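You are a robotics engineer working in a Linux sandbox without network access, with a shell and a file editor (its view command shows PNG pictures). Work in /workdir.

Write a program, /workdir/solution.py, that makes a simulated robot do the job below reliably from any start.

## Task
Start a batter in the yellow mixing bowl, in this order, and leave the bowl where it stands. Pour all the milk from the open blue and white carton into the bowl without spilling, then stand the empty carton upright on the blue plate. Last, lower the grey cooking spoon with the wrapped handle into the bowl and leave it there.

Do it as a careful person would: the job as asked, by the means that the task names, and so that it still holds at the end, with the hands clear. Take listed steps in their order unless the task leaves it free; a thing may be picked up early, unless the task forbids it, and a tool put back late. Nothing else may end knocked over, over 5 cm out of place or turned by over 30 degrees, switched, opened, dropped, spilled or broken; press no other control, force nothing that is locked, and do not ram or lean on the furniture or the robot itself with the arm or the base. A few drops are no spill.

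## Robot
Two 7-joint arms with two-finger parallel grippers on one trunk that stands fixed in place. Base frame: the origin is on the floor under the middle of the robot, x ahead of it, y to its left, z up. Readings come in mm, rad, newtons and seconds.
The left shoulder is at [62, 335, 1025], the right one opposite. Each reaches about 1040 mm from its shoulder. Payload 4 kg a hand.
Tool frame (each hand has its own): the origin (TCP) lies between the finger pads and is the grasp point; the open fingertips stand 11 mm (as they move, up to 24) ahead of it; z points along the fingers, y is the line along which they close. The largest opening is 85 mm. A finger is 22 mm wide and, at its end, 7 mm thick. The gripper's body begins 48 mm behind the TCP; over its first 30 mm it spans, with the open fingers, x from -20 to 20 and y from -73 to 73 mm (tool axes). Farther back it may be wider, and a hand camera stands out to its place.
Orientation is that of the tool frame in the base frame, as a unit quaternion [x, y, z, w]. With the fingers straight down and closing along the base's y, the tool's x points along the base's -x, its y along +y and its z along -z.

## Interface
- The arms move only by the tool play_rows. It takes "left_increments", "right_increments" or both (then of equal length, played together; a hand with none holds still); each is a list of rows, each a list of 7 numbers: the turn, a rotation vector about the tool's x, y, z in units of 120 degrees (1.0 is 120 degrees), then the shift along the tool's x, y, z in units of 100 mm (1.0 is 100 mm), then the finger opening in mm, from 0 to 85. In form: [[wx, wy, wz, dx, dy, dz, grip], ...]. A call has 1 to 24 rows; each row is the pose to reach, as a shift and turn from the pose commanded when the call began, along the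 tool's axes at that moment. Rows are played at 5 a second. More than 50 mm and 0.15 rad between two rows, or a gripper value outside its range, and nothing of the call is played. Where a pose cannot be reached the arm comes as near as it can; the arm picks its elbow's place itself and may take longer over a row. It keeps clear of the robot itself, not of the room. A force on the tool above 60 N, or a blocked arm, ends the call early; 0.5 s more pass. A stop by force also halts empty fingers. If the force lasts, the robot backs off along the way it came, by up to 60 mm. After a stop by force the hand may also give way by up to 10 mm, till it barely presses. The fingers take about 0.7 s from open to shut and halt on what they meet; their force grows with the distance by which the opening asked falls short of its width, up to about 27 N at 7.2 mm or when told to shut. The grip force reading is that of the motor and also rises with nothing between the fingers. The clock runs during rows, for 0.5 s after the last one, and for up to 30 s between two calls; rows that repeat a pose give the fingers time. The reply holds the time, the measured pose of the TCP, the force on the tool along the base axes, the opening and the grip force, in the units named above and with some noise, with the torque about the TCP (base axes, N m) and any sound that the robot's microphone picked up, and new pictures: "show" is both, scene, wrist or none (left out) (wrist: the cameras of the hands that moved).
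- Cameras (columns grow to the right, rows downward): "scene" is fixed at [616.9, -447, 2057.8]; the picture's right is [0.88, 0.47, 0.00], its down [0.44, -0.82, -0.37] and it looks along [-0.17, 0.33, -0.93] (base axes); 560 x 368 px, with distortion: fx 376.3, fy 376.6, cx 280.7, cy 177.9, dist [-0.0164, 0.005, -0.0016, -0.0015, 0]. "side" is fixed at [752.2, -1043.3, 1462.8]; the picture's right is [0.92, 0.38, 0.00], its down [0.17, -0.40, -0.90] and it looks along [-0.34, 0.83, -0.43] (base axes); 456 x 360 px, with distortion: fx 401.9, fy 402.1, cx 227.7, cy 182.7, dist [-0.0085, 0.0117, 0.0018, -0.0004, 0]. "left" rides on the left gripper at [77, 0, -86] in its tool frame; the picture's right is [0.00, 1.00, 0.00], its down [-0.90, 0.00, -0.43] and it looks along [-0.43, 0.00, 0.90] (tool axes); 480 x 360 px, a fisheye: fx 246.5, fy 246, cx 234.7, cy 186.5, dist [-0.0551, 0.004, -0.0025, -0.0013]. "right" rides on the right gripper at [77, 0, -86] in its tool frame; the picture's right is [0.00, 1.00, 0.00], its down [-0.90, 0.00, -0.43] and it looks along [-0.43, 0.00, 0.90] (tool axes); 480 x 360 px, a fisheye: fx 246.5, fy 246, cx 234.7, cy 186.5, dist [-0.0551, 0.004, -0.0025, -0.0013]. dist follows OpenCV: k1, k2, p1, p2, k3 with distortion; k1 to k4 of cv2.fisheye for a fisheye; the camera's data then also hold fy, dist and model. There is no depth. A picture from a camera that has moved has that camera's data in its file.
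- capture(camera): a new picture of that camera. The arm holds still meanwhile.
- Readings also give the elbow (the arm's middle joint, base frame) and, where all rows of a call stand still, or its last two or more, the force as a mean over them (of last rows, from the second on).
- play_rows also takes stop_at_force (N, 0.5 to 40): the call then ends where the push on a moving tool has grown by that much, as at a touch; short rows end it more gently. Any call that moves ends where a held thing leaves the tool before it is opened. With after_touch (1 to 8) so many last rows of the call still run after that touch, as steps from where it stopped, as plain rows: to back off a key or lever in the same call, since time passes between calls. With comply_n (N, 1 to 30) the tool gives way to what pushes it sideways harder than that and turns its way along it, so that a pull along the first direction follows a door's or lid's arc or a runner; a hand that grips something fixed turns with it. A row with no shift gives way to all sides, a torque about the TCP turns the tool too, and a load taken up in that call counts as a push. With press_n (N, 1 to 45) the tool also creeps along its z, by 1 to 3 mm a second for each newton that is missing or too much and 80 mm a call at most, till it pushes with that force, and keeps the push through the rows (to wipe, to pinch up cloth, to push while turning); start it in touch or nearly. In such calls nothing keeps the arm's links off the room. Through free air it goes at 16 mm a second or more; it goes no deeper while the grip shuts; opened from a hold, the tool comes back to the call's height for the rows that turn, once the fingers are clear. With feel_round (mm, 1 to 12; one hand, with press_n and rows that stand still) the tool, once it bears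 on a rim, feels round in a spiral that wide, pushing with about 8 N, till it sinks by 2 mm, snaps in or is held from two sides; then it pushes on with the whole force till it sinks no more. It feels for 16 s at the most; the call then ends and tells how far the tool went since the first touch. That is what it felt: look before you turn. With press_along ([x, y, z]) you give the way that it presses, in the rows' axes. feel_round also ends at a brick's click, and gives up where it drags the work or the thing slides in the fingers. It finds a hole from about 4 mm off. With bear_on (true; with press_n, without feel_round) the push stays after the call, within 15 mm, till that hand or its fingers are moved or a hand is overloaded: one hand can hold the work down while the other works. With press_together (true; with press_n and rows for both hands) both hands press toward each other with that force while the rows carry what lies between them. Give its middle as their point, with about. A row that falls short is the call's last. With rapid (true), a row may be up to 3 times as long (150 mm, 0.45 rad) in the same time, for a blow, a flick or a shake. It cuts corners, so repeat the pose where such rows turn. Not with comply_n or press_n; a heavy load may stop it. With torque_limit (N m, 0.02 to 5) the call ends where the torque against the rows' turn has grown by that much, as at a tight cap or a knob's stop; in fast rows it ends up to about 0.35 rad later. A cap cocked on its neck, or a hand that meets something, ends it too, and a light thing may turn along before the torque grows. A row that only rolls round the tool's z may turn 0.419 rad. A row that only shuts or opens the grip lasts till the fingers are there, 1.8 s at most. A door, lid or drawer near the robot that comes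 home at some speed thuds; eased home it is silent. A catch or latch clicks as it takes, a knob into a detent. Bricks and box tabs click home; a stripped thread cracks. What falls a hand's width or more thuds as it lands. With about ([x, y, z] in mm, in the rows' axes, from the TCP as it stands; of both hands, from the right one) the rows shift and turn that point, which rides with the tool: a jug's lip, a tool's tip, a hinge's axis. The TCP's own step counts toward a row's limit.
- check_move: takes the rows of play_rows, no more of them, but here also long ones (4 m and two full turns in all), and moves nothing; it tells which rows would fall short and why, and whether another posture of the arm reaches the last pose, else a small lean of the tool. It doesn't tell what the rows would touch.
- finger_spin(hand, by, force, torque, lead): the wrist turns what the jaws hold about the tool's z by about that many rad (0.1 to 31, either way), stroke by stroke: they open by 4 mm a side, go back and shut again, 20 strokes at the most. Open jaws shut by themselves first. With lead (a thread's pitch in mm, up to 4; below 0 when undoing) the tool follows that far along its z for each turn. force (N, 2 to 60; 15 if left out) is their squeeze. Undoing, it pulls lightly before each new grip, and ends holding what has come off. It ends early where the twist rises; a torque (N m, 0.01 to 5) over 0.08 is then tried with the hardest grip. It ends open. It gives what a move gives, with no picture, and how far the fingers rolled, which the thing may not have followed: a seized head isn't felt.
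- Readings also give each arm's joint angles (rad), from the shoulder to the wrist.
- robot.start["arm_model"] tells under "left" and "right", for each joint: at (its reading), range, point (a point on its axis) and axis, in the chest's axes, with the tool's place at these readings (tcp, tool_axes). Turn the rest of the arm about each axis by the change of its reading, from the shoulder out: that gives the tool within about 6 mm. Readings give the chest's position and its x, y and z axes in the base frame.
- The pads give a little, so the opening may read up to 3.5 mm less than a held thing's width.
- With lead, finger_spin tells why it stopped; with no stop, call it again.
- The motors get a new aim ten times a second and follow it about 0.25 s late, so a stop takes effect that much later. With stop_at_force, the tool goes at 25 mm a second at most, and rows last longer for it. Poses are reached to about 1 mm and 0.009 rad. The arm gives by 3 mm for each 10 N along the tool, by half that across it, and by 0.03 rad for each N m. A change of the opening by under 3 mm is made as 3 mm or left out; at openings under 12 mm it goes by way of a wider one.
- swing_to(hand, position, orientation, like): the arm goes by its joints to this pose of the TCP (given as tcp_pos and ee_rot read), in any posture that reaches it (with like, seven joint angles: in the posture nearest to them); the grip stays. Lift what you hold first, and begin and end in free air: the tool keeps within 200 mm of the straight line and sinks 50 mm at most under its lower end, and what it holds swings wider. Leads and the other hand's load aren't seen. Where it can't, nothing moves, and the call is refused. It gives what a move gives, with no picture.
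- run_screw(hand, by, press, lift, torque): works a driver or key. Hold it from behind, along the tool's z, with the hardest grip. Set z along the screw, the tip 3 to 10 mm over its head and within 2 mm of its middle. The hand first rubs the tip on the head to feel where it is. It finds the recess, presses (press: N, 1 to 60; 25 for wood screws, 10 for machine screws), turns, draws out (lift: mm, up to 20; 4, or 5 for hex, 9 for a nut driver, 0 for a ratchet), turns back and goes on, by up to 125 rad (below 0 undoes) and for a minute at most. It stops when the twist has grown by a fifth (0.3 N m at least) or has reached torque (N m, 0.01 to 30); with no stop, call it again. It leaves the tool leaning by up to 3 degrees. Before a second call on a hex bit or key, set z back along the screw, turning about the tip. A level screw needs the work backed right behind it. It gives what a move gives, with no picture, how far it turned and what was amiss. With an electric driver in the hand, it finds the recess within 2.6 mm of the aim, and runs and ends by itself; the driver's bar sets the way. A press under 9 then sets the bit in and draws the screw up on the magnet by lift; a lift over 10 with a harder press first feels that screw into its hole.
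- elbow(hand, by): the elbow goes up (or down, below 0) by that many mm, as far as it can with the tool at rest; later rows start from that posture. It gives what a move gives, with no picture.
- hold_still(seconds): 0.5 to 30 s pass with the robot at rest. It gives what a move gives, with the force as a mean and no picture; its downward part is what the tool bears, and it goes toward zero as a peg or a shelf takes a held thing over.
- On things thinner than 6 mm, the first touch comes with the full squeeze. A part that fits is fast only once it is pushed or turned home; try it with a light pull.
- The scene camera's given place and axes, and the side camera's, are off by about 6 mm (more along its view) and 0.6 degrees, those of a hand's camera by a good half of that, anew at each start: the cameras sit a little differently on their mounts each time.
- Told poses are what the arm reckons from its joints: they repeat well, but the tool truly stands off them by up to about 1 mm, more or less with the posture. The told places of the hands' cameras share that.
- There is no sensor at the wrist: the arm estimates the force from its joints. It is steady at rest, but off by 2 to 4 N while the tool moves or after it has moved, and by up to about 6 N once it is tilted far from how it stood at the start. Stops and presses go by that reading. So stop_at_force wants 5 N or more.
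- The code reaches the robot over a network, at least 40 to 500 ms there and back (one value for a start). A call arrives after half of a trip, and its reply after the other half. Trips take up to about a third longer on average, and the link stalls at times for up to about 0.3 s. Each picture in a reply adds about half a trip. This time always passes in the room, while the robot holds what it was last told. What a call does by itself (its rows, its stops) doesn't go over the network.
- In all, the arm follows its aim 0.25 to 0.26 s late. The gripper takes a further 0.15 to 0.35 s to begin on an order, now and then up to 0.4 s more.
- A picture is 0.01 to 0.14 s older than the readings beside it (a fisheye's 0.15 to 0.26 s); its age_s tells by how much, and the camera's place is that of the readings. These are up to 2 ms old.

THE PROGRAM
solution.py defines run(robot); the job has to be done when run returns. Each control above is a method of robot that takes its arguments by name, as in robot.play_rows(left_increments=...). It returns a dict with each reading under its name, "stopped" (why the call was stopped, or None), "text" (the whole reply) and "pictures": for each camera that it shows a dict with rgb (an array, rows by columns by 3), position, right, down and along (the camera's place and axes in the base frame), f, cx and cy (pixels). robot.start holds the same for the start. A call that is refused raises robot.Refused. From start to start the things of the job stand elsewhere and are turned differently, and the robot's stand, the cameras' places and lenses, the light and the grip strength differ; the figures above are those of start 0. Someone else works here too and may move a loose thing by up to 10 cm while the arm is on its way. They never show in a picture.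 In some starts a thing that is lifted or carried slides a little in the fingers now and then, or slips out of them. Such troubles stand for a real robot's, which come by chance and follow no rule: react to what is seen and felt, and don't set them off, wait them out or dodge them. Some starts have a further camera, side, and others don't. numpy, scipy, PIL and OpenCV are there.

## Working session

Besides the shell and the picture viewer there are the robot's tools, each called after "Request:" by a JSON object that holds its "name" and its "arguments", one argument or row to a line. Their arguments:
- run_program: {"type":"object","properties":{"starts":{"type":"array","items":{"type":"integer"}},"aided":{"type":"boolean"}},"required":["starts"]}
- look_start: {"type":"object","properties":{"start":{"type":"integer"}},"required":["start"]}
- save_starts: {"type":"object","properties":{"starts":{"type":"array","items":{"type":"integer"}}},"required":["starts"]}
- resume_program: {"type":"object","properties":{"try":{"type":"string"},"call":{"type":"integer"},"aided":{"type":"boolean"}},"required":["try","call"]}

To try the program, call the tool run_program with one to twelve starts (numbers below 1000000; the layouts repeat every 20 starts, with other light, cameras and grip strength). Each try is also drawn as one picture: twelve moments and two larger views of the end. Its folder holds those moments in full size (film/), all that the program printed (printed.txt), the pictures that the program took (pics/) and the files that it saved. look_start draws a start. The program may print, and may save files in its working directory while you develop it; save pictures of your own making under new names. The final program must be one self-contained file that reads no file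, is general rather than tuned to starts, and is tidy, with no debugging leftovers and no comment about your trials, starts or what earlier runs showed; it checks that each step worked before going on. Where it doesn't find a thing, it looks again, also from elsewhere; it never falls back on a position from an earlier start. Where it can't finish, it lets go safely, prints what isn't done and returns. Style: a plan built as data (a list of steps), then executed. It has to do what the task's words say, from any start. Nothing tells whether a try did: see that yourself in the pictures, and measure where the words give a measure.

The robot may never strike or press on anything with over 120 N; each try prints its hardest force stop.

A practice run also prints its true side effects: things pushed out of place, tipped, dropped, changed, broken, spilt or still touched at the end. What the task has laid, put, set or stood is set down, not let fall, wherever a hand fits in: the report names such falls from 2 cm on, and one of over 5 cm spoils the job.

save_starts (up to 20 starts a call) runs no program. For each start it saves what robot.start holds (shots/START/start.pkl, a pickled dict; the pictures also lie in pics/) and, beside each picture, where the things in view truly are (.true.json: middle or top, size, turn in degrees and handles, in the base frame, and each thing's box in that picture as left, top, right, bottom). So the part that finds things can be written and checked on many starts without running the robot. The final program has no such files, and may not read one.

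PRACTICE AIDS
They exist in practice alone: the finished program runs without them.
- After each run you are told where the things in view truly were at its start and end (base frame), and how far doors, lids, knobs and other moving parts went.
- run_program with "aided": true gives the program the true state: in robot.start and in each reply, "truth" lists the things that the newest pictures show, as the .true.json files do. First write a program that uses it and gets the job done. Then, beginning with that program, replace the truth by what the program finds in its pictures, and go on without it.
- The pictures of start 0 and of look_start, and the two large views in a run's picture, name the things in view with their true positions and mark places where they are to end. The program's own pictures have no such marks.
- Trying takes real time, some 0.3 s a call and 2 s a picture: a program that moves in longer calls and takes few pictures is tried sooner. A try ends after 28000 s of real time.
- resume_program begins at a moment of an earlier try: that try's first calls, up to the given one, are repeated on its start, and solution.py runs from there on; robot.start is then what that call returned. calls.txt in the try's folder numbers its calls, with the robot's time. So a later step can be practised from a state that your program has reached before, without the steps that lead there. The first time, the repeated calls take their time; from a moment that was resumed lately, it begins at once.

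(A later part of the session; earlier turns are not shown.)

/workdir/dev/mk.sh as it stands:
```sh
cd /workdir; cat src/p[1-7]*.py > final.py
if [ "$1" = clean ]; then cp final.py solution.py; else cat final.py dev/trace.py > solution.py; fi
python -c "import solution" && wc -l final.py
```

```bash
cd /workdir; bash dev/mk.sh; sed -n 1,420p final.py
```

```text
1132 final.py
"""Pour the milk into the bowl, stand the carton on the plate, lay the spoon in the bowl.

Lengths are in mm and angles in degrees. A pose is a 4 x 4 matrix in the base frame.
A thing's own frame has its origin at the level that the thing stands on, with z up.
"""
from contextlib import suppress
from dataclasses import dataclass
from itertools import product
from typing import Callable

import cv2
import numpy as np
from scipy.ndimage import gaussian_filter1d
from scipy.spatial.transform import Rotation

X, Y, Z = np.eye(3)


# ---------------------------------------------------------------- geometry

def pose(axes=np.eye(3), place=(0, 0, 0)):
    result = np.eye(4)
    result[:3, :3], result[:3, 3] = axes, place
    return result


def shift(x, y, z):
    return pose(place=(x, y, z))


def up(height):
    return shift(0, 0, height)


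def turn(axis, degrees):
    return pose(Rotation.from_rotvec(axis * np.radians(degrees)).as_matrix())


def nudge(step):
    """The pose of a shift (first three numbers) and a rotation vector (last three)."""
    return pose(Rotation.from_rotvec(np.radians(step[3:])).as_matrix(), step[:3])


def inverse(frame):
    return np.linalg.inv(frame)


def apply(frame, points):
    return np.asarray(points, float) @ frame[:3, :3].T + frame[:3, 3]


def place_of(frame):
    return frame[:3, 3]


def bearing(vector):
    return np.degrees(np.arctan2(vector[1], vector[0]))


def yaw_of(frame):
    return bearing(frame[:3, 0])


def lean_of(frame):
    return np.degrees(np.arccos(np.clip(frame[2, 2], -1, 1)))


def standing(place, yaw=0):
    return shift(*place) @ turn(Z, yaw)


def tilt_of(frame):
    """What is left of a pose when its place and its yaw are taken away."""
    return inverse(standing(place_of(frame), yaw_of(frame))) @ frame


def spacing(a, b):
    """The level distance between two poses."""
    return np.linalg.norm((place_of(a) - place_of(b))[:2])


def gap(a, b):
    """The distance and the angle between two poses."""
    angle = Rotation.from_matrix(a[:3, :3].T @ b[:3, :3]).magnitude()
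    return np.linalg.norm(place_of(a) - place_of(b)), np.degrees(angle)


def line(a, b, mm, degrees):
    """Even steps from one pose to another."""
    distance, angle = gap(a, b)
    count = max(1, int(np.ceil(max(distance / mm, angle / degrees))))
    spin = Rotation.from_matrix(a[:3, :3].T @ b[:3, :3]).as_rotvec()
    return [pose(a[:3, :3] @ Rotation.from_rotvec(spin * t).as_matrix(),
                 place_of(a) * (1 - t) + place_of(b) * t)
            for t in np.arange(1, count + 1) / count]


def pointing(pitch):
    """The tool with its fingers along x, pitched down by so much, its camera uppermost."""
    return turn(Y, pitch) @ pose(np.column_stack([Z, -Y, X]))


def ring(radius, height, count=36):
    angle = np.linspace(0, 2 * np.pi, count + 1)
    return np.column_stack([radius * np.cos(angle), radius * np.sin(angle), np.full(count + 1, height)])


# ---------------------------------------------------------------- pictures

SURE, FAIR, DOUBTFUL = 0.68, 0.58, 0.42     # grades of a fit's quality


class View:
    """A picture in Lab colours, with its camera model and the part of it that shows the room."""

    def __init__(self, picture, eye=None):
        self.lab = cv2.cvtColor(picture["rgb"].astype(np.float32) / 255, cv2.COLOR_RGB2Lab)
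        self.eye = np.array(picture["position"] if eye is None else eye, float)
        self.axes = Rotation.from_matrix([picture[k] for k in ("right", "down", "along")]).as_matrix()
        self.focal = np.array([picture["f"], picture.get("fy", picture["f"])])
        self.centre = np.array([picture["cx"], picture["cy"]])
        self.fisheye = picture.get("model") == "fisheye"
        self.dist = np.pad(np.array(picture.get("dist", []), float), (0, 5))
        self.clear = cv2.erode((picture["rgb"].max(axis=2) > 3).astype(np.float32), np.ones((5, 5)))

    def pixels(self, points):
        x, y, z = np.moveaxis((np.asarray(points, float) - self.eye) @ self.axes.T, -1, 0)
        k = self.dist
        if self.fisheye:
            radius = np.maximum(np.hypot(x, y), 1e-9)
            t = np.minimum(np.arctan2(radius, z), 1.5)
            gain = t * np.polyval([k[3], k[2], k[1], k[0], 1], t * t) / radius
            u, v = x * gain, y * gain
        else:
            x, y = x / np.maximum(z, 1), y / np.maximum(z, 1)
            r2 = np.minimum(x * x + y * y, 2)
            gain = np.polyval([k[4], k[1], k[0], 1], r2)
            u = x * gain + 2 * k[2] * x * y + k[3] * (r2 + 2 * x * x)
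            v = y * gain + 2 * k[3] * x * y + k[2] * (r2 + 2 * y * y)
        return np.stack([u, v], -1) * self.focal + self.centre

    def colours(self, pixels):
        return self.sample(self.lab, pixels, cv2.BORDER_REPLICATE)

    def shows(self, pixels):
        return self.sample(self.clear, pixels, cv2.BORDER_CONSTANT) > 0.99

    def hide(self, points):
        """Leave out what lies within the outline of these points."""
        ahead = points[(points - self.eye) @ self.axes[2] > 0]
        if len(ahead):
            cv2.fillConvexPoly(self.clear, cv2.convexHull(self.pixels(ahead).astype(np.int32)), 0)

    @staticmethod
    def sample(image, pixels, border):
        grid = np.asarray(pixels, np.float32).reshape(len(pixels), -1, 2)
        values = cv2.remap(image, grid, None, cv2.INTER_LINEAR, borderMode=border)
        return values.reshape(np.shape(pixels)[:-1] + image.shape[2:])


def edge_evidence(view, frame, edges, steps):
    """Look across each visible edge of a shape for the step of colour that belongs there.

    Returns the evidence (0 to 1) at half-unit offsets, and how many units each edge moves
    under each of the steps. A unit is a pixel, or more where a thing is seen from close by.
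    """
    along = np.linspace(0.1, 0.9, 5)[:, None]
    points = edges[:, None, 0] * (1 - along) + edges[:, None, 1] * along
    pixels = view.pixels(apply(frame, points))
    tangent = pixels[:, -1] - pixels[:, 0]
    length = np.linalg.norm(tangent, axis=1)
    seen = view.shows(pixels).all(axis=1) & (length > 0.5)
    if seen.sum() < 8:
        return None, None
    edges, middle, pixels = edges[seen], points[seen, 2], pixels[seen]
    normal = tangent[seen, ::-1] * (-1, 1) / length[seen, None]
    inward = view.pixels(apply(frame, middle + 0.05 * (edges[:, 2] - middle))) - pixels[:, 2]
    normal *= np.where((inward * normal).sum(axis=1) < 0, -1, 1)[:, None]
    unit = np.maximum(1, 0.6 * view.focal[0] / np.linalg.norm(apply(frame, middle) - view.eye, axis=1))
    moved = [view.pixels(apply(frame @ nudge(step / 20), middle)) - pixels[:, 2] for step in steps]
    slopes = 20 * np.einsum("kni,ni->nk", moved, normal) / unit[:, None]

    reach = int(np.clip(3.5 * np.linalg.norm(slopes, axis=1).max(), 6, 50))
    offsets = np.arange(-2 * reach - 2, 2 * reach + 3) / 2
    across = offsets[:, None] * (normal * unit[:, None])[:, None, None]
    profile = gaussian_filter1d(view.colours(pixels[:, :, None] + across).mean(axis=1), 1, axis=1)
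    change = profile[:, 4:] - profile[:, :-4]
    cue = edges[:, None, 3]
    strength = np.where(cue.any(axis=2), np.maximum((change * cue).sum(axis=2), 0),
                        np.linalg.norm(change * (1, 2, 2), axis=2))
    return strength / (strength + 8), slopes


def best_alignment(evidence, slopes, random):
    """Search, from coarse to fine, for the mix of steps that puts most edges on evidence."""
    count, size = slopes.shape
    middle = evidence.shape[1] // 2
    best, scatter = np.zeros(size), np.eye(size)
    for _ in range(6):
        mixes = best + random.standard_normal((2500, size)) @ scatter.T
        blur = np.clip(0.4 * np.median(np.linalg.norm(slopes @ scatter, axis=1)), 0.5, 3)
        sharp = gaussian_filter1d(evidence, blur, axis=1) - gaussian_filter1d(evidence, 8, axis=1) / 2
        index = np.clip(np.rint(2 * mixes @ slopes.T).astype(int) + middle, 0, 2 * middle)
        score = sharp[np.arange(count), index].mean(axis=1) - 0.004 * (mixes ** 2).sum(axis=1)
        elite = mixes[np.argsort(-score)[:40]]
        best = elite[:4].mean(axis=0)
        scatter = np.linalg.cholesky(np.atleast_2d(np.cov(elite.T)) + 0.06 * scatter @ scatter.T)
    return best


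def nearest_alignment(evidence, slopes, random):
    """The mix of steps that draws the edges onto the peaks of evidence next to them."""
    offset, weight = nearest_peaks(evidence)
    weighted = slopes.T * weight / (1 + offset ** 2)
    return np.linalg.solve(weighted @ slopes + 0.02 * np.eye(slopes.shape[1]), weighted @ offset)


def nearest_peaks(evidence):
    """Each edge's offset to the strongest peak within two units, and that peak's height."""
    middle = evidence.shape[1] // 2
    near = evidence[:, middle - 5:middle + 6]
    peaks = np.where((near[:, 1:-1] >= near[:, :-2]) & (near[:, 1:-1] >= near[:, 2:]), near[:, 1:-1], 0)
    rows, index = np.arange(len(near)), peaks.argmax(axis=1)
    before, top, after = (near[rows, index + k] for k in range(3))
    fine = np.clip((after - before) / 2 / np.maximum(2 * top - before - after, 1e-6), -0.5, 0.5)
    return (index - 4 + fine) / 2, peaks[rows, index]


def fit(view, shape, frame, spread, pivot=np.eye(4), in_view=0.2):
    """Move a shape until its edges lie on those in the picture.

    spread tells how unsure the pose is: three shifts and three turns in the axes of the pivot,
    a pose in the thing's frame. Returns the pose and its quality: the share of the edges in view
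    that the picture bears out, lessened where fewer than in_view of all edges are in view.
    """
    random = np.random.default_rng(0)
    steps = np.diag(np.array(spread, float))[np.nonzero(spread)]
    centred = frame @ pivot
    for scale, align in [(1, best_alignment), (0.3, best_alignment)] + [(0.3, nearest_alignment)] * 3:
        parts = shape(apply(pivot @ inverse(centred), view.eye))
        parts[:, :3] = apply(inverse(pivot), parts[:, :3])
        evidence, slopes = edge_evidence(view, centred, parts, steps * scale)
        if evidence is None:
            return frame, 0.0
        centred = centred @ nudge(align(evidence, slopes, random) @ steps * scale)
    offset, weight = nearest_peaks(evidence)
    borne_out = np.sum((np.abs(offset) < 1.25) & (weight > 0.3))
    return centred @ inverse(pivot), borne_out / max(len(offset), in_view * len(parts))


# ---------------------------------------------------------------- shapes
# A shape gives the edges that are seen from an eye in its own frame. An edge is four vectors:
# its start, its end, a point on its inner side, and how that side differs in Lab colour.

BOWL_RADIUS, BOWL_FOOT, BOWL_HEIGHT, CARTON_HEIGHT, PLATE_FLOOR = 140, 90, 113, 197, 7
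ANY, LIGHTER, DARKER = (0, 0, 0), (1, 0, 0), (-1, 0, 0)
YELLOWER, BLUER, CREAMIER = (0, 0, 1), (0, 0, -1.5), (0.2, 0, 3)


def edges(path, inner, cue):
    path = np.asarray(path, float)
    return np.stack(np.broadcast_arrays(path[:-1], path[1:], inner, cue), axis=1)


def straight(start, end, count, inner, cue):
    return edges(np.linspace(start, end, count + 1), inner, cue)


def finger_shape(eye):
    """The pads of the wide open gripper, in the tool frame."""
    parts = []
    for s in (-1, 1):
        pad, strip, back = s * 42.5, s * 44.15, s * 49.35
        parts += [straight((11, strip, -24), (11, strip, 9), 4, (11, back, -8), LIGHTER),
                  straight((11, back, -24), (11, back, -4), 2, (11, pad, -14), LIGHTER),
                  straight((-11, pad, -24), (-11, pad, 8), 4, (0, pad, -8), DARKER),
                  straight((-8, pad, 11), (8, pad, 11), 3, (0, pad, 0), DARKER),
                  straight((11, s * 45, -26), (11, s * 49, -26), 1, (11, s * 47, 0), LIGHTER),
                  straight((-11, pad, -26), (-11, s * 45, -26), 1, (0, s * 44, -26), DARKER)]
    return np.concatenate(parts)


def hand_blocks(opening):
    """The corners of the parts of the gripper that its own camera sees, in the tool frame."""
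    pad, tip = opening / 2, 12 + 13 * np.sqrt(max(0, 1 - opening / 85))
    blocks = [[(x, s * y, z) for s in (-1, 1) for x, y, z in ((12, 21, -46), (20, 45, -60), (50, 45, -95))]]
    for s in (-1, 1):
        blocks.append([(x, s * y, z) for x in (-12, 12) for y in (pad - 0.5, pad + 11) for z in (tip - 40, tip)])
        blocks.append([(18, s * y, z) for y, z in ((pad - 1, tip - 38), (pad + 25, tip - 39), (8, -72), (60, -72))])
    return blocks


def rounded_square(half, corner, height):
    angle = np.radians([quarter + a for quarter in (0, 90, 180, 270) for a in (0.1, 22.5, 45, 67.5, 89.9)])
    way = np.column_stack([np.cos(angle), np.sin(angle)])
    return np.column_stack([np.sign(way) * (half - corner) + corner * way, np.full(len(way), height)])


def loop(corners, step):
    """About even steps round a polygon."""
    path = np.vstack([corners, corners[0]])
    run = np.r_[0, np.cumsum(np.linalg.norm(np.diff(path, axis=0), axis=1))]
    marks = np.linspace(0, run[-1], round(run[-1] / step))
    return np.column_stack([np.interp(marks, run, path[:, k]) for k in range(3)])


def outline(bodies, eye, step):
    """The edges round some convex bodies taken together, as seen from the eye."""
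    axes = Rotation.align_vectors([Z], [bodies[0].mean(axis=0) - eye])[0].as_matrix()

    def flat(points):
        seen = (points - eye) @ axes.T
        return (1000 * seen[:, :2] / np.maximum(seen[:, 2:], 1)).astype(np.float32)

    hulls = [body[cv2.convexHull(flat(body), returnPoints=False).ravel()] for body in bodies]
    kept = []
    for hull in hulls:
        others = [flat(other) for other in hulls if other is not hull]
        parts = edges(loop(hull, step), hull.mean(axis=0), ANY)
        kept += [part for part, middle in zip(parts, flat(parts[:, :2].mean(axis=1)))
                 if all(cv2.pointPolygonTest(other, middle.tolist(), False) < 0 for other in others)]
    return np.array(kept)


def bowl_shape(eye):
    """The rim, the top of the yellow wall, and the foot of that wall on the far side."""
    def within(parts, radius, height):
        point = parts[:, :2].mean(axis=1)
        crossing = point + (eye - point) * (height - point[:, 2:]) / (eye[2] - point[:, 2:])
        return np.linalg.norm(crossing[:, :2], axis=1) < radius

    top = edges(ring(123, 96.5, 48), (0, 0, 96.5), YELLOWER)
    foot = ring(84.5, 30, 24)
    foot = edges(foot, foot[1:] * (2, 2, 3), YELLOWER)
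    lip = edges(ring(126.5, 105, 48), (0, 0, 105), YELLOWER)
    rim = np.vstack([ring(BOWL_RADIUS, 110, 48), ring(137, 114, 48), ring(139, 107, 48)])
    open_top = within(top, 126.5, 105)
    return np.concatenate([top[open_top], lip[~open_top], foot[within(foot, 105, 80)], outline([rim], eye, 20)])


def plate_shape(eye):
    return edges(ring(100, 21, 48), (0, 0, 21), BLUER)


CARTON_BODY = np.vstack([rounded_square(33.5, 10, 2.5), rounded_square(33.5, 10, 168.5),
                         rounded_square(31, 8.5, 176), ring(17.5, 184, 20)])
CARTON_NECK = np.vstack([ring(17, 182, 20), ring(17, CARTON_HEIGHT, 20)])


def carton_shape(eye):
    """The outline, the line where the print ends under the white top, and the mouth."""
    label = edges(loop(rounded_square(33.5, 10, 166.3), 7), (0, 0, 300), LIGHTER)
    sight = eye - label[:, 0]
    facing = np.cross(label[:, 1] - label[:, 0], Z) / 7
    parts = [outline([CARTON_BODY, CARTON_NECK], eye, 8),
             label[(facing * sight).sum(axis=1) > 0.25 * np.linalg.norm(sight, axis=1)]]
    if eye[2] - CARTON_HEIGHT > 0.3 * np.linalg.norm(eye[:2]):
        parts.append(edges(ring(15.5, CARTON_HEIGHT, 12), (0, 0, CARTON_HEIGHT), DARKER))
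    return np.concatenate(parts)


# The spoon as it lies, its head toward x. Each section: x, y, z, half width, half thickness.
SPOON_WRAP = np.array([(-164, -3, 12, 12, 10), (-150, -2, 14, 17, 14), (-120, -1, 19, 18, 15), (-86, 0, 24, 16, 15)])
SPOON_BLADE = np.array([(-76, 0.5, 24, 11.3, 5), (-55, 1, 28, 10.7, 5), (-20, 1.5, 32.5, 9.8, 5), (15, 1.5, 30, 8.8, 5),
                        (42, 0.5, 21, 8, 4), (57, -1.5, 16, 8.5, 4), (72, -1.5, 12, 17, 3), (90, -1, 10, 26, 3),
                        (110, -1, 9, 31, 3), (130, -2, 8, 29, 3), (150, -4, 6, 19, 2), (161, -4, 5, 6, 2)])
SPOON_BUTT, SPOON_COLLAR, SPOON_MIDDLE, SPOON_TIP = np.array([(-160, 0, 13), (-79, 0, 22), (0, 0, 18), (161, -4, 5)])


def flanks(sections, eye, cue):
    """The two sides of a long body with oval sections, as seen from the eye."""
    marks = np.linspace(sections[0, 0], sections[-1, 0], int(np.ptp(sections[:, 0]) / 7))
    sections = np.column_stack([np.interp(marks, sections[:, 0], column) for column in sections.T])
    middle, half = sections[:, :3], sections[:, 2:] * (0, 1, 1)
    across = np.cross(np.gradient(middle, axis=0), eye - middle) * half
    reach = half * across / np.linalg.norm(across, axis=1, keepdims=True)
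    return np.concatenate([edges(middle + side * reach, middle[1:], cue) for side in (-1, 1)])


def spoon_shape(eye):
    """The flanks of the wrap, the shaft and the head, and the line where the wrap begins."""
    angle = np.arctan2(eye[2] - 22, eye[1]) + np.linspace(-0.6, 0.6, 9)
    wide, thick = (10.5, 5) if eye[0] > -79 else (17, 15)
    collar = np.column_stack([np.full(9, -79), wide * np.cos(angle), 22 + thick * np.sin(angle)])
    return np.concatenate([flanks(SPOON_WRAP, eye, ANY), flanks(SPOON_BLADE, eye, DARKER),
                           edges(collar, collar[1:] - X, CREAMIER)])


# ---------------------------------------------------------------- finding things
# A pattern tells how a thing looks from above: a list of (area, other area, how they differ).

def bowl_pattern(x, y):
    r = np.hypot(x, y)
    wall = (r > 95) & (r < 118)
    return [(wall, r < 65, YELLOWER), (wall, (r > 132) & (r < 150), YELLOWER)]


def plate_pattern(x, y):
    r = np.hypot(x, y)
    return [((r > 60) & (r < 94), (r > 106) & (r < 125), BLUER)]


def carton_pattern(x, y):
    r, box = np.hypot(x, y), np.maximum(abs(x), abs(y))
    top = (box < 31) & (r > 20)
    return [(top, r < 12, LIGHTER), (top, (box > 38) & (box < 50), LIGHTER)]


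def spoon_pattern(x, y):
    def patch(back, front, side, half):
        return (x > back) & (x < front) & (abs(y - side) < half)

    wrap, shaft, head = patch(-150, -88, 0, 12), patch(-72, 50, 0, 7), patch(70, 130, 0, 18)
    return [(shaft, patch(-72, 50, 25, 7), DARKER), (shaft, patch(-72, 50, -25, 7), DARKER),
            (head, wrap, (-0.6, 0, 0)), (wrap, shaft, CREAMIER)]


@dataclass(eq=False)
class Thing:
    name: str
```

```bash
cd /workdir; sed -n 420,790p final.py
```

```text
    name: str
    shape: Callable
    pattern: Callable
    level: float                # the height at which the pattern is seen
    cell: float = 6             # the grain at which it is looked for
    yaws: range = range(1)      # the turns that look different
    twist: float = 0            # how unsure its turn is when it is first found
    body: np.ndarray = None     # points round it
    widths: tuple = ()          # the least and the most that fingers shut on it read
    play: tuple = ()            # how it may shift and turn in the fingers


BOWL = Thing("bowl", bowl_shape, bowl_pattern, 80)
PLATE = Thing("plate", plate_shape, plate_pattern, 18)
CARTON = Thing("carton", carton_shape, carton_pattern, 185, 4, range(0, 90, 15), 8,
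               body=np.array(list(product((-37, 37), (-37, 37), np.linspace(0, 175, 15)))
                             + list(product((-17, 17), (-17, 17), [CARTON_HEIGHT]))),
               widths=(64, 80), play=(4, 1, 7, 0, 4, 3))
SPOON = Thing("spoon", spoon_shape, spoon_pattern, 25, 6, range(0, 360, 8), 3,
              body=np.array([(x, y + side * (half + 3), z) for side in (-1, 1)
                             for x, y, z, half, _ in np.vstack([SPOON_WRAP, SPOON_BLADE])]),
              widths=(22, 43), play=(4, 2, 3, 2, 3, 2))


def facing(thing, frame, heading):
    """Of the frames that tell the same pose of a symmetric thing, the one nearest to a heading."""
    period = thing.yaws.stop
    return frame @ turn(Z, period * round((heading - yaw_of(frame)) / period))


def candidates(view, thing, middle, reach):
    """The likeliest poses of a thing, by its pattern, within a reach in x and y of a place."""
    def grid(half):
        marks = [np.arange(-(h // thing.cell), h // thing.cell + 1) * thing.cell for h in (*half, 0)]
        return np.stack(np.meshgrid(*marks, indexing="ij"), -1)[:, :, 0]

    offsets, spots = grid(np.add(reach, 160)), grid((160, 160))
    pixels = view.pixels(middle + offsets + thing.level * Z)
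    plan, seen = view.colours(pixels), view.shows(pixels)
    if not seen.any():
        return []
    plan[~seen] = np.median(plan[seen], axis=0)
    scores = []
    for yaw in thing.yaws:
        x, y, _ = np.moveaxis(apply(turn(Z, -yaw), spots), -1, 0)
        scores.append(np.min([cv2.filter2D(plan @ np.float32(cue), -1, a / a.sum() - b / b.sum())
                              for a, b, cue in thing.pattern(x, y)], axis=0))
    score = np.max(scores, axis=0) * (abs(offsets[..., :2]) < reach).all(axis=2)
    peaks = (score == cv2.dilate(score, np.ones((13, 13)))) & (score > 2)
    places, yaws = middle + offsets[peaks], np.array(thing.yaws)[np.argmax(scores, axis=0)[peaks]]
    return [standing(places[k], yaws[k]) for k in np.argsort(-score[peaks])[:5]]


def best_of(fits):
    return max(fits, key=lambda found: found[1], default=(None, 0))


def search(view, thing, middle, reach):
    """The best fit of a thing that stands somewhere near a place, and its quality."""
    return best_of(fit(view, thing.shape, frame, (8, 8, 0, 0, 0, thing.twist), in_view=0.6)
                   for frame in candidates(view, thing, middle, reach))


def rolled(degrees):
    """A turn of the spoon about the line from its collar to its tip."""
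    axis = SPOON_TIP - SPOON_COLLAR
    return shift(*SPOON_TIP) @ turn(axis / np.linalg.norm(axis), degrees) @ shift(*-SPOON_TIP)


def laid(roll):
    """The pose in which the spoon comes to rest on a level top with that roll, its collar over the origin."""
    skin = np.vstack([(x, y, z) + ring(1, 0, 16)[:, ::-1] * (0, wide, thick)
                      for x, y, z, wide, thick in np.vstack([SPOON_WRAP, SPOON_BLADE])])
    lies = [turn(Y, pitch) @ rolled(roll) for pitch in np.arange(-15, 15, 0.5)]
    lie = min((up(-apply(lie, skin)[:, 2].min()) @ lie for lie in lies), key=lambda lie: apply(lie, SPOON_MIDDLE)[2])
    return shift(*apply(lie, SPOON_COLLAR) * (-1, -1, 0)) @ lie


def propped(spoon, level):
    """Whether the spoon at this pose is borne by more than the worktop."""
    return apply(spoon, SPOON.body)[:, 2].max() > level + 90


def fit_any_side_up(view, rough, level):
    """The best fit of the spoon near a pose, however it has rolled, and its quality."""
    if propped(rough, level):
        fits = [fit(view, spoon_shape, rough @ rolled(roll), (6, 6, 6, 15, 3, 3), up(18)) for roll in range(0, 360, 60)]
        return best_of(fit(view, spoon_shape, found, (3, 3, 3, 8, 2, 2), up(18), 0.6) for found, _ in fits)
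    collar, tip = apply(rough, [SPOON_COLLAR, SPOON_TIP])
    lies = [standing((*collar[:2], level), bearing(tip - collar)) @ laid(roll) for roll in range(0, 360, 15)]
    return best_of(fit(view, spoon_shape, lie, (8, 8, 0, 0, 0, 3), inverse(tilt_of(lie)), 0.6) for lie in lies)


def stands_out(view, axes, places):
    """How much darker than its surroundings the spoon's blade would be at each of many poses."""
    blade, half = SPOON_BLADE[1:, :3], SPOON_BLADE[1:, 3:4] * Y
    wrap = SPOON_WRAP[1:, :3] - 6 * X
    dark = np.vstack([blade + 0.5 * half, blade - 0.5 * half, blade[[0, 0, 0, -2]] - 10 * X])
    light = np.vstack([blade + half + 8 * Y, blade - half - 8 * Y, wrap, SPOON_TIP + 10 * X])
    pixels = view.pixels(np.einsum("nij,skj->nski", axes, [light, dark]) + places[:, None, None])
    colours = view.colours(pixels)
    contrast = colours[:, 0, :, 0] - colours[:, 1, :, 0] - np.maximum(abs(colours[:, 1, :, 2]) - 15, 0)
    return (np.clip(contrast, -10, 20) * view.shows(pixels).all(axis=1)).mean(axis=1)


def guess_on_bowl(view, bowl):
    """The likeliest pose of the spoon with its shaft on the bowl's rim and one of its ends on a floor.

    A guess tells where round the rim it bears, how askew it lies, its pitch, and which part of it bears.
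    """
    random = np.random.default_rng(0)
    guesses = random.uniform((0, -65, -55, -110), (360, 65, 35, 100), (300000, 4))
    for scatter in (1, 0.6, 0.3, 0):
        around, askew, pitch, part = guesses.T
        axes = Rotation.from_euler("ZY", np.column_stack([around + askew, pitch]), degrees=True)
        rim = Rotation.from_rotvec(around[:, None] * Z, degrees=True).apply((7 - BOWL_RADIUS, 0, BOWL_HEIGHT))
        places = rim - axes.apply(part[:, None] * X + 22 * Z)
        butt, tip = places + axes.apply(SPOON_BUTT), places + axes.apply(SPOON_TIP)
        inside = (np.hypot(*tip.T[:2]) < 105) & (abs(tip[:, 2] - 25) < 25) & (part < -20)
        borne = np.flatnonzero((inside | (abs(butt[:, 2] - 13) < 12)) & (abs(askew) < 65))[:30000]
        axes, places = axes[borne].as_matrix(), places[borne] + place_of(bowl)
        best = np.argsort(-stands_out(view, axes, places))[:600]
        guesses = random.normal(np.tile(guesses[borne[best]], (60, 1)), scatter * np.array((4, 4, 4, 12)))
    return pose(axes[best[0]], places[best[0]])


def search_fallen(view, bowl):
    """The best fit of the spoon however it has fallen, below the camera or against the bowl, and its quality."""
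    level = bowl[2, 3]
    roughs = candidates(view, SPOON, np.append(view.eye[:2], level), (300, 300))[:3] + [guess_on_bowl(view, bowl)]
    return best_of(fit_any_side_up(view, rough, level) for rough in roughs)


# ---------------------------------------------------------------- arms

WIDE_OPEN, CAMERA_TILT, BACK_OFF, LOW_ELBOW = 85, 25.5, 85, 1100
SHOULDERS = {"left": (60, 335, 1025), "right": (60, -335, 1025)}
POSTURES = {"left": [-0.9, 0.3, -0.8, 1.8, -0.9, 1.1, 1.8], "right": [-0.3, 0.4, 0.3, 1.6, 1.3, -1.4, -0.9]}
HOMES = {"left": standing((480, 250, 1220), -70) @ pointing(35),
         "right": standing((600, -400, 1220), 45) @ pointing(20)}

# Points round the fingers, the gripper's body, its camera and the wrist, in the tool frame.
HAND = np.vstack([*product((-12, 12), (-60, 60), (-20, 10)), *product((-20, 20), (-75, 75), (-80, -60, -40)),
                  *product([105], (-25, 25), (-110, -70)), *[ring(50, z, 8) for z in range(-320, -70, 25)]])


class Setback(Exception):
    """Something did not go as planned."""


def expect(condition, otherwise):
    if not condition:
        raise Setback(otherwise)


class Arm:
    """One arm with its gripper and camera."""

    def __init__(self, robot, name):
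        self.robot, self.name, self.reply = robot, name, robot.start
        self.opening = WIDE_OPEN
        self.held = None        # the thing in the fingers
        self.grip = None        # the tool's pose in that thing's frame
        self.way_back = []      # the poses by which the hand came in from free air
        view = View(robot.start["pictures"][name])
        fingers, quality = fit(view, finger_shape, self.tool, (4, 4, 4, 0, 0, 0))
        self.mount = apply(inverse(fingers if quality > SURE else self.tool), view.eye)

    def reading(self, key):
        return self.reply[f"{self.name}_{key}"]

    @property
    def tool(self):
        return pose(Rotation.from_quat(self.reading("ee_rot")).as_matrix(), self.reading("tcp_pos"))

    @property
    def width(self):
        return self.reading("grip_width")

    @property
    def eye(self):
        return apply(self.tool, self.mount)

    @property
    def load(self):
        """The pose of the held thing."""
        return self.tool @ inverse(self.grip)

    def outward(self, frame):
        """The bearing from the shoulder to a pose."""
        return bearing(place_of(frame) - SHOULDERS[self.name])

    def watching(self, eye, target):
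        """The tool pose that has the camera at the eye and the target in view above the fingers."""
        sight = np.subtract(target, eye)
        slope = np.degrees(np.arctan2(-sight[2], np.hypot(*sight[:2])))
        return standing(eye, bearing(sight)) @ pointing(slope + 6 - CAMERA_TILT) @ shift(*-self.mount)

    def rows(self, poses):
        steps = inverse(self.tool) @ np.array(poses)
        turns = np.degrees(Rotation.from_matrix(steps[:, :3, :3]).as_rotvec()) / 120
        rows = np.column_stack([turns, steps[:, :3, 3] / 100, np.full(len(steps), self.opening)])
        return {f"{self.name}_increments": rows.tolist()}

    def reaches(self, poses):
        return "every row is in reach" in self.robot.check_move(**self.rows(poses))["text"]

    def play(self, poses, **options):
        """Pass through poses, keeping the elbow up. Returns why the arm stopped on the way, or None."""
        for first in range(0, len(poses), 12):
            if self.reading("elbow")[2] < LOW_ELBOW:
                with suppress(self.robot.Refused):
                    self.reply = self.robot.elbow(hand=self.name, by=150)
            self.reply = self.robot.play_rows(**self.rows(poses[first:first + 12]), **options)
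            stop = self.reply["stopped"]
            if stop and "left the tool" in stop:
                self.wait(1)
            if self.held and self.width < 8:
                lost, self.held = self.held, None
                raise Setback(f"the {lost.name} slipped out of the fingers")
            if stop:
                return stop
        return None

    def follow(self, poses, **options):
        stop = self.play(line(self.tool, poses[0], 45, 8) + poses[1:], **options)
        expect(not stop, f"the {self.name} arm stopped: {stop}")
        expect(np.less(gap(self.tool, poses[-1]), (10, 5)).all(), f"the {self.name} arm fell short")

    def move(self, target, mm=40, degrees=7, **options):
        self.follow(line(self.tool, target, mm, degrees), **options)

    def swing(self, target):
        self.reply = self.robot.swing_to(
            hand=self.name, position=place_of(target).tolist(), like=POSTURES[self.name],
            orientation=Rotation.from_matrix(target[:3, :3]).as_quat().tolist())
        expect(not self.reply["stopped"], f"the {self.name} arm stopped: {self.reply['stopped']}")

    def travel(self, target):
        """Cross free air, in a straight line if the arm can."""
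        if self.reaches([target]):
            self.move(target)
        else:
            self.swing(target)

    def wait(self, seconds):
        """Hold still. Returns the weight that the hand reads meanwhile."""
        self.reply = self.robot.hold_still(seconds=seconds)
        return -self.reading("ft_force")[2]

    def set_fingers(self, opening):
        self.opening = float(min(opening, WIDE_OPEN))
        self.play([self.tool])

    def let_go(self):
        """Ease the fingers open and draw them back from what they held."""
        self.held = None
        for opening in (self.width + 6, max(self.width + 12, 65)):
            self.set_fingers(opening)
        self.play(line(self.tool, self.tool @ shift(0, 0, -BACK_OFF), 12, 5))
        self.way_back = [up(120) @ self.tool]

    def withdraw(self):
        while self.way_back:
            self.play(line(self.tool, self.way_back.pop(), 20, 5))

    def go_home(self):
        """Rise over everything, and take up the usual place and posture."""
        self.opening = WIDE_OPEN
        self.play(line(self.tool, up(HOMES[self.name][2, 3] - self.tool[2, 3]) @ self.tool, 30, 5))
        self.swing(HOMES[self.name])


# ---------------------------------------------------------------- looking, taking and carrying

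USUAL_WORKTOP, CARRY, TRIES = 850, 155, 6
WORKSPACE_MIDDLE, WORKSPACE_REACH = (750, 0), (400, 750)

# Where each hand's camera goes to search the worktop, and the place that it looks at.
LOOKOUTS = {
    "left": [((520, 480, 1320), (600, 280)), ((470, 300, 1370), (720, 0)), ((450, 130, 1370), (700, -250))],
    "right": [((520, -560, 1350), (760, -300)), ((420, -620, 1350), (540, -380)), ((560, -680, 1350), (760, -520))],
}


class Kitchen:
    """Both arms, and where each thing was last seen."""

    def __init__(self, robot):
        self.robot = robot
        self.left, self.right = self.arms = Arm(robot, "left"), Arm(robot, "right")
        self.level = USUAL_WORKTOP
        self.scene_error = np.zeros(3)
        self.seen = {}
        self.bare_floor = np.inf    # the lightness of the bowl's floor without milk
        self.poured = False

    def set_level(self, level):
        self.level = level
        self.seen = {thing: up(level - frame[2, 3]) @ frame for thing, frame in self.seen.items()}

    def view(self, arm=None, subject=None):
        """A new picture from an arm's camera or the scene camera, less what the robot hides."""
        camera = arm.name if arm else "scene"
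        picture = self.robot.capture(camera=camera)["pictures"][camera]
        view = View(picture, arm.eye if arm else picture["position"] - self.scene_error)
        for other in self.arms:
            for part in hand_blocks(arm.width) if other is arm else [HAND]:
                view.hide(apply(other.tool, part))
            if other.held not in (None, subject):
                view.hide(apply(other.load, other.held.body))
        return view

    def spot(self, thing, view):
        """Search a whole picture for a thing. Returns whether it is there."""
        found, quality = search(view, thing, np.append(WORKSPACE_MIDDLE, self.level), WORKSPACE_REACH)
        if quality <= SURE and thing is SPOON and view.fisheye:
            found, quality = search_fallen(view, self.seen[BOWL])
        if quality > SURE:
            self.seen[thing] = found
        return quality > SURE

    def find(self, thing, arm):
        """Search for a thing, from other places too if the hand is free to go there."""
        for lookout in [None] + ([] if arm.held else LOOKOUTS[arm.name]):
            if lookout:
                arm.opening = WIDE_OPEN
                arm.travel(arm.watching(lookout[0], (*lookout[1], self.level)))
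            if self.spot(thing, self.view(arm)) or self.spot(thing, self.view()):
                return self.seen[thing]
        raise Setback(f"the {thing.name} is nowhere to be seen")

    def recall(self, thing, arm):
        return self.seen[thing] if thing in self.seen else self.find(thing, arm)

    def glance(self, thing, view, height=0, least=FAIR):
        """Look for a thing at its last place. Returns whether it is still there."""
        last = self.seen[thing]
        aloft = thing is SPOON and propped(last, self.level)
        spread = (6, 6, 6, 0, 3, 2) if aloft else (6, 6, height, 0, 0, thing.twist / 2)
        found, quality = fit(view, thing.shape, last, spread, inverse(tilt_of(last)))
        if quality > least:
            self.seen[thing] = found
        return quality > least

    def locate(self, thing):
        """The present pose of the bowl or the plate, from whichever camera shows it."""
        for arm in (self.left, None, self.right):
            view = self.view(arm)
            if (thing in self.seen and self.glance(thing, view)) or self.spot(thing, view):
                return self.seen[thing]
        return self.find(thing, self.left)

    def clears_bowl(self, tool):
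        points = apply(tool, HAND) - place_of(self.seen[BOWL])
        return ((np.hypot(*points.T[:2]) > BOWL_RADIUS + 15) | (points[:, 2] > BOWL_HEIGHT + 8)).all()

    def choose(self, arm, ways, poses):
        """The first way whose tool poses clear the bowl and are within the arm's reach."""
        for way in ways:
            if all(map(self.clears_bowl, poses(way))) and arm.reaches(poses(way)):
                return way
        raise Setback(f"the {arm.name} arm finds no way there")

    def grasp(self, arm, thing, ways, opening):
        """Close in on a thing, looking before each stage, and shut the fingers on it.

        A way is a list of tool poses, from the first look to the grip.
        """
        way = self.choose(arm, ways, lambda way: [*way, up(CARRY) @ way[-1]])
        arm.opening = WIDE_OPEN
```

```bash
cd /workdir; sed -n 790,1140p final.py
```

```text
        arm.opening = WIDE_OPEN
        arm.move(way[0])
        arm.opening = opening
        for stage in inverse(self.seen[thing]) @ way[1:]:
            if not self.glance(thing, self.view(arm), 2 * (thing is CARTON), DOUBTFUL):
                del self.seen[thing]
                raise Setback(f"the {thing.name} is not where it was")
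            arm.way_back.append(arm.tool)
            arm.move(self.seen[thing] @ stage, 25, stop_at_force=10)
        arm.set_fingers(0)
        arm.way_back.clear()
        expect(thing.widths[0] < arm.width < thing.widths[1], f"the fingers did not shut on the {thing.name}")
        arm.held, arm.grip = thing, inverse(self.seen[thing]) @ arm.tool
        self.check_grip(arm)
        before = self.seen[thing]
        self.seen[thing] = standing((*arm.load[:2, 3], before[2, 3]), yaw_of(arm.load)) @ tilt_of(before)

    def check_grip(self, arm):
        """See how the held thing lies in the fingers now. Returns how far it has slid."""
        thing, last = arm.held, arm.load
        view, middle = self.view(arm, thing), thing.body.mean(axis=0)
        for scale in (1, 3):
            found, quality = fit(view, thing.shape, last, scale * np.array(thing.play), shift(*place_of(arm.grip)))
            if quality > DOUBTFUL:
                arm.grip = inverse(found) @ arm.tool
                return np.linalg.norm(apply(found, middle) - apply(last, middle))
        raise Setback(f"the {thing.name} cannot be made out in the fingers")

    def lift(self, arm, height, mm):
        """Raise the held thing to a height over its place, and see that it came along."""
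        arm.move(up(height) @ self.seen[arm.held] @ arm.grip, mm, 3)
        expect(self.check_grip(arm) < 5, f"the {arm.held.name} slid in the fingers")

    def bring(self, arm, target, headings, stages, later):
        """Carry the held thing through stages given in a target's frame, looking after each.

        That frame is turned to the first heading at which the later poses can be reached as well,
        and is returned. Where the target has been moved meanwhile, the hand starts over.
        """
        for _ in range(TRIES):
            planned = self.locate(target)
            turned = self.choose(arm, [turn(Z, heading) for heading in headings],
                                 lambda way: [planned @ way @ stage @ arm.grip for stage in stages + later])
            for stage in stages:
                arm.move(self.seen[target] @ turned @ stage @ arm.grip, 22, 4)
                arm.way_back.append(arm.tool)
                expect(self.check_grip(arm) < 20, f"the {arm.held.name} slid in the fingers")
                if spacing(planned, self.locate(target)) > 15:
                    break
            else:
                return self.seen[target] @ turned
            arm.withdraw()
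        raise Setback(f"the {target.name} does not stay in one place")

    def set_down(self, arm, spot):
        """Lower the held thing onto a spot until that bears it, and let go.

        The thing may hang lower than is known, so a touch higher up counts too if it is felt twice.
        """
        arm.play(line(arm.tool, up(arm.load[2, 3] - spot[2, 3]) @ spot @ arm.grip, 22, 4))
        support = spot[2, 3]
        for _ in range(TRIES):
            touch = arm.play(line(arm.tool, up(-12) @ spot @ arm.grip, 2, 1), stop_at_force=6)
            if not touch or abs(arm.load[2, 3] - support) < 5:
                break
            support = arm.load[2, 3]
        self.seen[arm.held] = spot
        arm.let_go()

    def clear_hand(self, arm):
        """Put back what a hand holds, and bring it out into free air."""
        arm.withdraw()
        if arm.held:
            self.set_down(arm, self.seen[arm.held])
        elif arm.opening == 0:
            arm.let_go()
        arm.withdraw()
        arm.go_home()


# ---------------------------------------------------------------- the steps

CARTON_GRIP = up(105) @ pointing(10)
ONTO_WRAP = [shift(ahead, 0, height) @ pointing(80) for ahead, height in ((55, 200), (0, 90), (0, 30), (0, 0))]

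# The tilts to which the carton is turned, and the degrees a row on the way there.
POURING = [(55, 4), (100, 1.5), (130, 2.5), (160, 4)]

# The spoon in the bowl: its pitch, its tip's reach past the middle and its tip's height.
DIPPING = [(15, 50, 160), (30, 50, 50)]
SEATING = [(27, 60, 11), (25, 79, 10), (22.5, 79, 8)]


def watch_bowl(kitchen, height=400):
    """The pose from which the left hand's camera looks into the bowl."""
    bowl = kitchen.recall(BOWL, kitchen.left)
    return kitchen.left.watching(apply(bowl, (-62, 232, height)), apply(bowl, (0, 0, 90)))


def floor_lightness(kitchen):
    view = kitchen.view(kitchen.left)
    pixels = view.pixels(apply(kitchen.seen[BOWL], np.vstack([ring(radius, 20, 12) for radius in (15, 30, 45)])))
    expect(view.shows(pixels).any(), "the bowl's floor is hidden")
    return np.median(view.colours(pixels)[view.shows(pixels), 0])


def survey(kitchen):
    """Find the things from above, then the bowl and the worktop's height from close by."""
    overview = kitchen.view()
    from_above = [thing for thing in (BOWL, PLATE, CARTON, SPOON) if kitchen.spot(thing, overview)]
    kitchen.left.swing(watch_bowl(kitchen))
    kitchen.right.swing(HOMES["right"])
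    rough = kitchen.seen[BOWL]
    kitchen.locate(BOWL)
    expect(kitchen.glance(BOWL, kitchen.view(kitchen.left), height=8), "the bowl cannot be made out from close by")
    if BOWL in from_above and spacing(rough, kitchen.seen[BOWL]) < 40:
        error = (place_of(rough) - place_of(kitchen.seen[BOWL])) * (1, 1, 0)
        kitchen.scene_error += error
        kitchen.seen.update({thing: shift(*-error) @ kitchen.seen[thing] for thing in from_above[1:]})
    kitchen.set_level(kitchen.seen[BOWL][2, 3])


def ways_to_carton(arm, carton):
    """The ways to take the carton by two of its faces, those that suit the arm best first."""
    handiest = arm.outward(carton) + 25
    ways = []
    for side, askew, back in product((0, 90, -90), (0, -7, 7, -14, 14, -21, 21), (115, BACK_OFF)):
        frame = facing(CARTON, carton, handiest + side) @ turn(Z, askew)
        off = (yaw_of(frame) - handiest + 180) % 360 - 180
        stages = [shift(-back, 0, 260) @ pointing(15)]
        stages += [shift(-distance, 0, 0) @ CARTON_GRIP for distance in (back, 60, 15, 0)]
        if -70 < off < 90:
            ways.append((abs(askew) + 0.1 * abs(off) - 0.3 * back, frame @ stages))
    return [way for _, way in sorted(ways, key=lambda rated: rated[0])]


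def take_carton(kitchen):
    """Grip the carton from the side and lift it."""
    arm = kitchen.right
    kitchen.grasp(arm, CARTON, ways_to_carton(arm, kitchen.recall(CARTON, arm)), WIDE_OPEN)
    if not kitchen.poured:
        kitchen.set_level(kitchen.seen[CARTON][2, 3])
    for height, mm in ((15, 5), (60, 10), (CARRY, 15)):
        kitchen.lift(arm, height, mm)


def squared(arm):
    """The carton's pose in a frame at its foot that faces the way of the fingers."""
    return turn(Z, -bearing(arm.grip[:3, 2]))


def tilted(arm, tilt):
    """The carton's pose in the bowl's frame at a tilt, with its lip as low as is safe."""
    short_of_middle = np.interp(tilt, (40, 90, 130, 180), (65, 55, 30, -10))
    carton = shift(0, -short_of_middle, 0) @ turn(X, -tilt) @ shift(0, -17, -CARTON_HEIGHT) @ squared(arm)
    points = np.vstack([apply(carton, CARTON.body), apply(carton @ arm.grip, HAND)])
    least = np.interp(np.hypot(*points.T[:2]), (80, 105, 165, 230), (125, 135, 135, 30))
    return up((least - points[:, 2]).max() + np.interp(tilt, (0, 40), (20, 0))) @ carton


def pour_milk(kitchen):
    """Turn the carton over above the bowl, slowly while the milk runs, until it has drained."""
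    arm = kitchen.right
    kitchen.left.travel(watch_bowl(kitchen))
    bowl = kitchen.bring(arm, BOWL, (65, 80, 50, 95, 35), [tilted(arm, 0), tilted(arm, 35)],
                         [tilted(arm, tilt) for tilt in (80, 120, 160)])
    kitchen.bare_floor = min(kitchen.bare_floor, floor_lightness(kitchen))
    tilt = 35
    for end, step in POURING:
        poses = [bowl @ tilted(arm, t) @ arm.grip for t in np.linspace(tilt, end, round((end - tilt) / step) + 1)]
        arm.way_back += poses[:-1:4]
        arm.follow(poses[1:])
        tilt = end
    weights = [arm.wait(1.5), arm.wait(1.5)]
    while weights[-2] - weights[-1] > 0.2 and len(weights) < 12:
        weights.append(arm.wait(1.5))
    arm.follow([bowl @ tilted(arm, t) @ arm.grip for t in range(tilt - 5, 30, -5)])
    arm.way_back.clear()
    lightness = floor_lightness(kitchen)
    arm.follow([bowl @ tilted(arm, t) @ arm.grip for t in range(30, -1, -5)])
    expect(lightness > 1.15 * kitchen.bare_floor, "no milk shows in the bowl")
    kitchen.poured = True


def stand_carton(kitchen):
    """Set the carton down in the middle of the plate, and see that it stands there."""
    arm, left = kitchen.right, kitchen.left
    kitchen.check_grip(arm)
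    left.travel(left.watching(left.eye, place_of(kitchen.recall(PLATE, left))))
    handiest = arm.outward(kitchen.seen[PLATE]) + 25
    headings = [handiest + off for off in sorted(range(-60, 81, 10), key=abs)]
    on_plate = up(PLATE_FLOOR) @ squared(arm)
    arriving = [up(height) @ on_plate for height in (CARRY - PLATE_FLOOR, 25)]
    leaving = [shift(-back, 0, height) @ on_plate for back, height in ((0, 0), (BACK_OFF, 15), (BACK_OFF, 135))]
    plate = kitchen.bring(arm, PLATE, headings, arriving, leaving)
    kitchen.set_down(arm, plate @ on_plate)
    carton, quality = fit(kitchen.view(arm), carton_shape, kitchen.seen.pop(CARTON), (5, 5, 2, 1.5, 1.5, 5))
    expect(quality > FAIR and lean_of(carton) < 6, "the carton does not stand where it was put")
    kitchen.seen[CARTON] = standing(place_of(carton), yaw_of(carton))
    arm.withdraw()
    arm.go_home()
    expect(spacing(carton, kitchen.locate(PLATE)) < 35, "the carton is not in the middle of the plate")


def wrap_of(spoon, level):
    """The frame in which the spoon is gripped: x along its wrap and sloping as the spoon does, y level."""
    butt, middle, collar = apply(spoon, [SPOON_BUTT, (-115, 0, 20), SPOON_COLLAR])
    slope = turn(Y, -np.degrees(np.arcsin(spoon[2, 0])))
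    return standing((*middle[:2], max(middle[2], level + 20)), bearing(collar - butt)) @ slope @ up(6)


def look_over_spoon(kitchen):
    """See from close above how the spoon lies, searching anew if it has left its last place."""
    arm = kitchen.left
    for _ in range(2):
        kitchen.recall(SPOON, arm)
        rough = kitchen.seen.pop(SPOON)
        arm.opening = WIDE_OPEN
        arm.travel(wrap_of(rough, kitchen.level) @ ONTO_WRAP[0])
        spoon, quality = fit_any_side_up(kitchen.view(arm), rough, kitchen.level)
        if quality > FAIR:
            kitchen.seen[SPOON] = spoon
            return
    raise Setback("the spoon cannot be made out from close by")


def out_from_under_rim(kitchen):
    """The spoon turned about its wrap till it can rise past the bowl, rather away from the worktop's edge."""
    spoon = kitchen.seen[SPOON]
    pivot = shift(*place_of(wrap_of(spoon, kitchen.level)))
    free = []
    for sense in (1, -1):
        for angle in range(0, 50, 5):
            turned = pivot @ turn(Z, sense * angle) @ inverse(pivot) @ spoon
            room = np.hypot(*apply(inverse(kitchen.seen[BOWL]) @ turned, SPOON.body).T[:2]).min()
            if room > BOWL_RADIUS + 12:
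                free.append(turned)
            if not BOWL_FOOT + 12 < room <= BOWL_RADIUS + 12:
                break
    return max(free, key=lambda frame: place_of(frame)[0], default=spoon)


def take_spoon(kitchen):
    """Grip the spoon by its wrap from above, free its head, and lift it."""
    arm = kitchen.left
    kitchen.locate(BOWL)
    look_over_spoon(kitchen)
    wrap = wrap_of(kitchen.seen[SPOON], kitchen.level)
    ways = [up(0.35 * abs(lean)) @ wrap @ turn(X, lean) @ ONTO_WRAP for lean in (0, 12, -12, 24, -24)]
    kitchen.grasp(arm, SPOON, ways, 65)
    kitchen.lift(arm, 12, 4)
    kitchen.seen[SPOON] = out_from_under_rim(kitchen)
    for height, mm in ((14, 10), (60, 10), (CARRY, 18)):
        kitchen.lift(arm, height, mm)


def dipped(arm, pitch, reach, height):
    """The spoon's pose in the bowl's frame: right side up, unless it had to be taken another way."""
    roll = min(range(-180, 180, 5), key=lambda roll: (rolled(roll) @ arm.grip)[2, 2])
    lie = up(7 * abs(np.sin(np.radians(roll)))) @ rolled(roll) if abs(roll) > 35 else pose()
    return shift(reach, 0, height) @ turn(Y, pitch) @ shift(-161, 0, -1) @ lie


def lay_spoon(kitchen):
    """Lower the spoon's head into the milk and rest its handle on the rim before letting go."""
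    arm = kitchen.left
    dipping, seating = ([dipped(arm, *stage) for stage in stages] for stages in (DIPPING, SEATING))
    bowl = kitchen.bring(arm, BOWL, (-90, -75, -105, -60, -120, -45), dipping, seating)
    for stage, mm in zip(seating, (6, 3, 2)):
        arm.move(bowl @ stage @ arm.grip, mm, 1)
    arm.wait(7)
    kitchen.seen[SPOON] = arm.load
    arm.let_go()
    arm.withdraw()
    arm.opening = WIDE_OPEN
    arm.travel(arm.watching(apply(bowl, (-210, -160, 430)), apply(bowl, (-70, 0, 90))))
    check_spoon(kitchen)


def check_spoon(kitchen):
    """See that the spoon has its head low in the bowl, and that it does not rock on the rim."""
    arm = kitchen.left
    view = kitchen.view(arm)
    spoon, quality = fit(view, spoon_shape, kitchen.seen[SPOON], (4, 3, 3, 0, 3, 2), shift(*SPOON_COLLAR))
    if quality < FAIR:
        spoon, quality = fit_any_side_up(view, kitchen.seen[SPOON], kitchen.level)
    tip = apply(inverse(kitchen.seen[BOWL]) @ spoon, SPOON_TIP)
    expect(quality > FAIR and np.hypot(*tip[:2]) < 110 and tip[2] < 70, "the spoon does not lie in the bowl")
    pixels = view.pixels(apply(spoon, np.vstack([SPOON.body, SPOON_BLADE[:, :3]])))
    for pause in (0.5, 0.8, 1.1):
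        arm.wait(pause)
        change = kitchen.view(arm).colours(pixels) - view.colours(pixels)
        expect(abs(change[:, 0] - np.median(change[:, 0])).mean() < 5, "the spoon does not lie still")


@dataclass
class Step:
    goal: str
    action: Callable
    again: Callable = None      # what has to be done anew before another try


PLAN = [
    Step("find the bowl", survey),
    Step("take the carton", take_carton),
    Step("pour the milk into the bowl", pour_milk, again=take_carton),
    Step("stand the carton on the plate", stand_carton, again=take_carton),
    Step("take the spoon", take_spoon),
    Step("lower the spoon into the bowl", lay_spoon, again=take_spoon),
]


def works(kitchen, goal, action, *arguments):
    """Run an action. Returns whether it worked, and tells why if it did not."""
    try:
        action(kitchen, *arguments)
    except (Setback, kitchen.robot.Refused) as trouble:
        print(f"Trying to {goal}: {trouble}.")
        return False
    return True


def carry_out(kitchen, step):
    """Try a step until it works, clearing the hands after each setback. Returns whether it did."""
    for attempt in range(TRIES):
        actions = [step.again, step.action] if attempt and step.again else [step.action]
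        if all(works(kitchen, step.goal, action) for action in actions):
            return True
        for arm in kitchen.arms:
            if not works(kitchen, "clear a hand", Kitchen.clear_hand, arm):
                works(kitchen, "clear a hand", Kitchen.clear_hand, arm)
        if any(arm.held for arm in kitchen.arms):
            break
    return False


def run(robot):
    kitchen = Kitchen(robot)
    for number, step in enumerate(PLAN):
        if not carry_out(kitchen, step):
            print("Not done: " + "; ".join(left.goal for left in PLAN[number:]) + ".")
            return
    print("The milk and the spoon are in the bowl, and the carton stands on the plate.")
```

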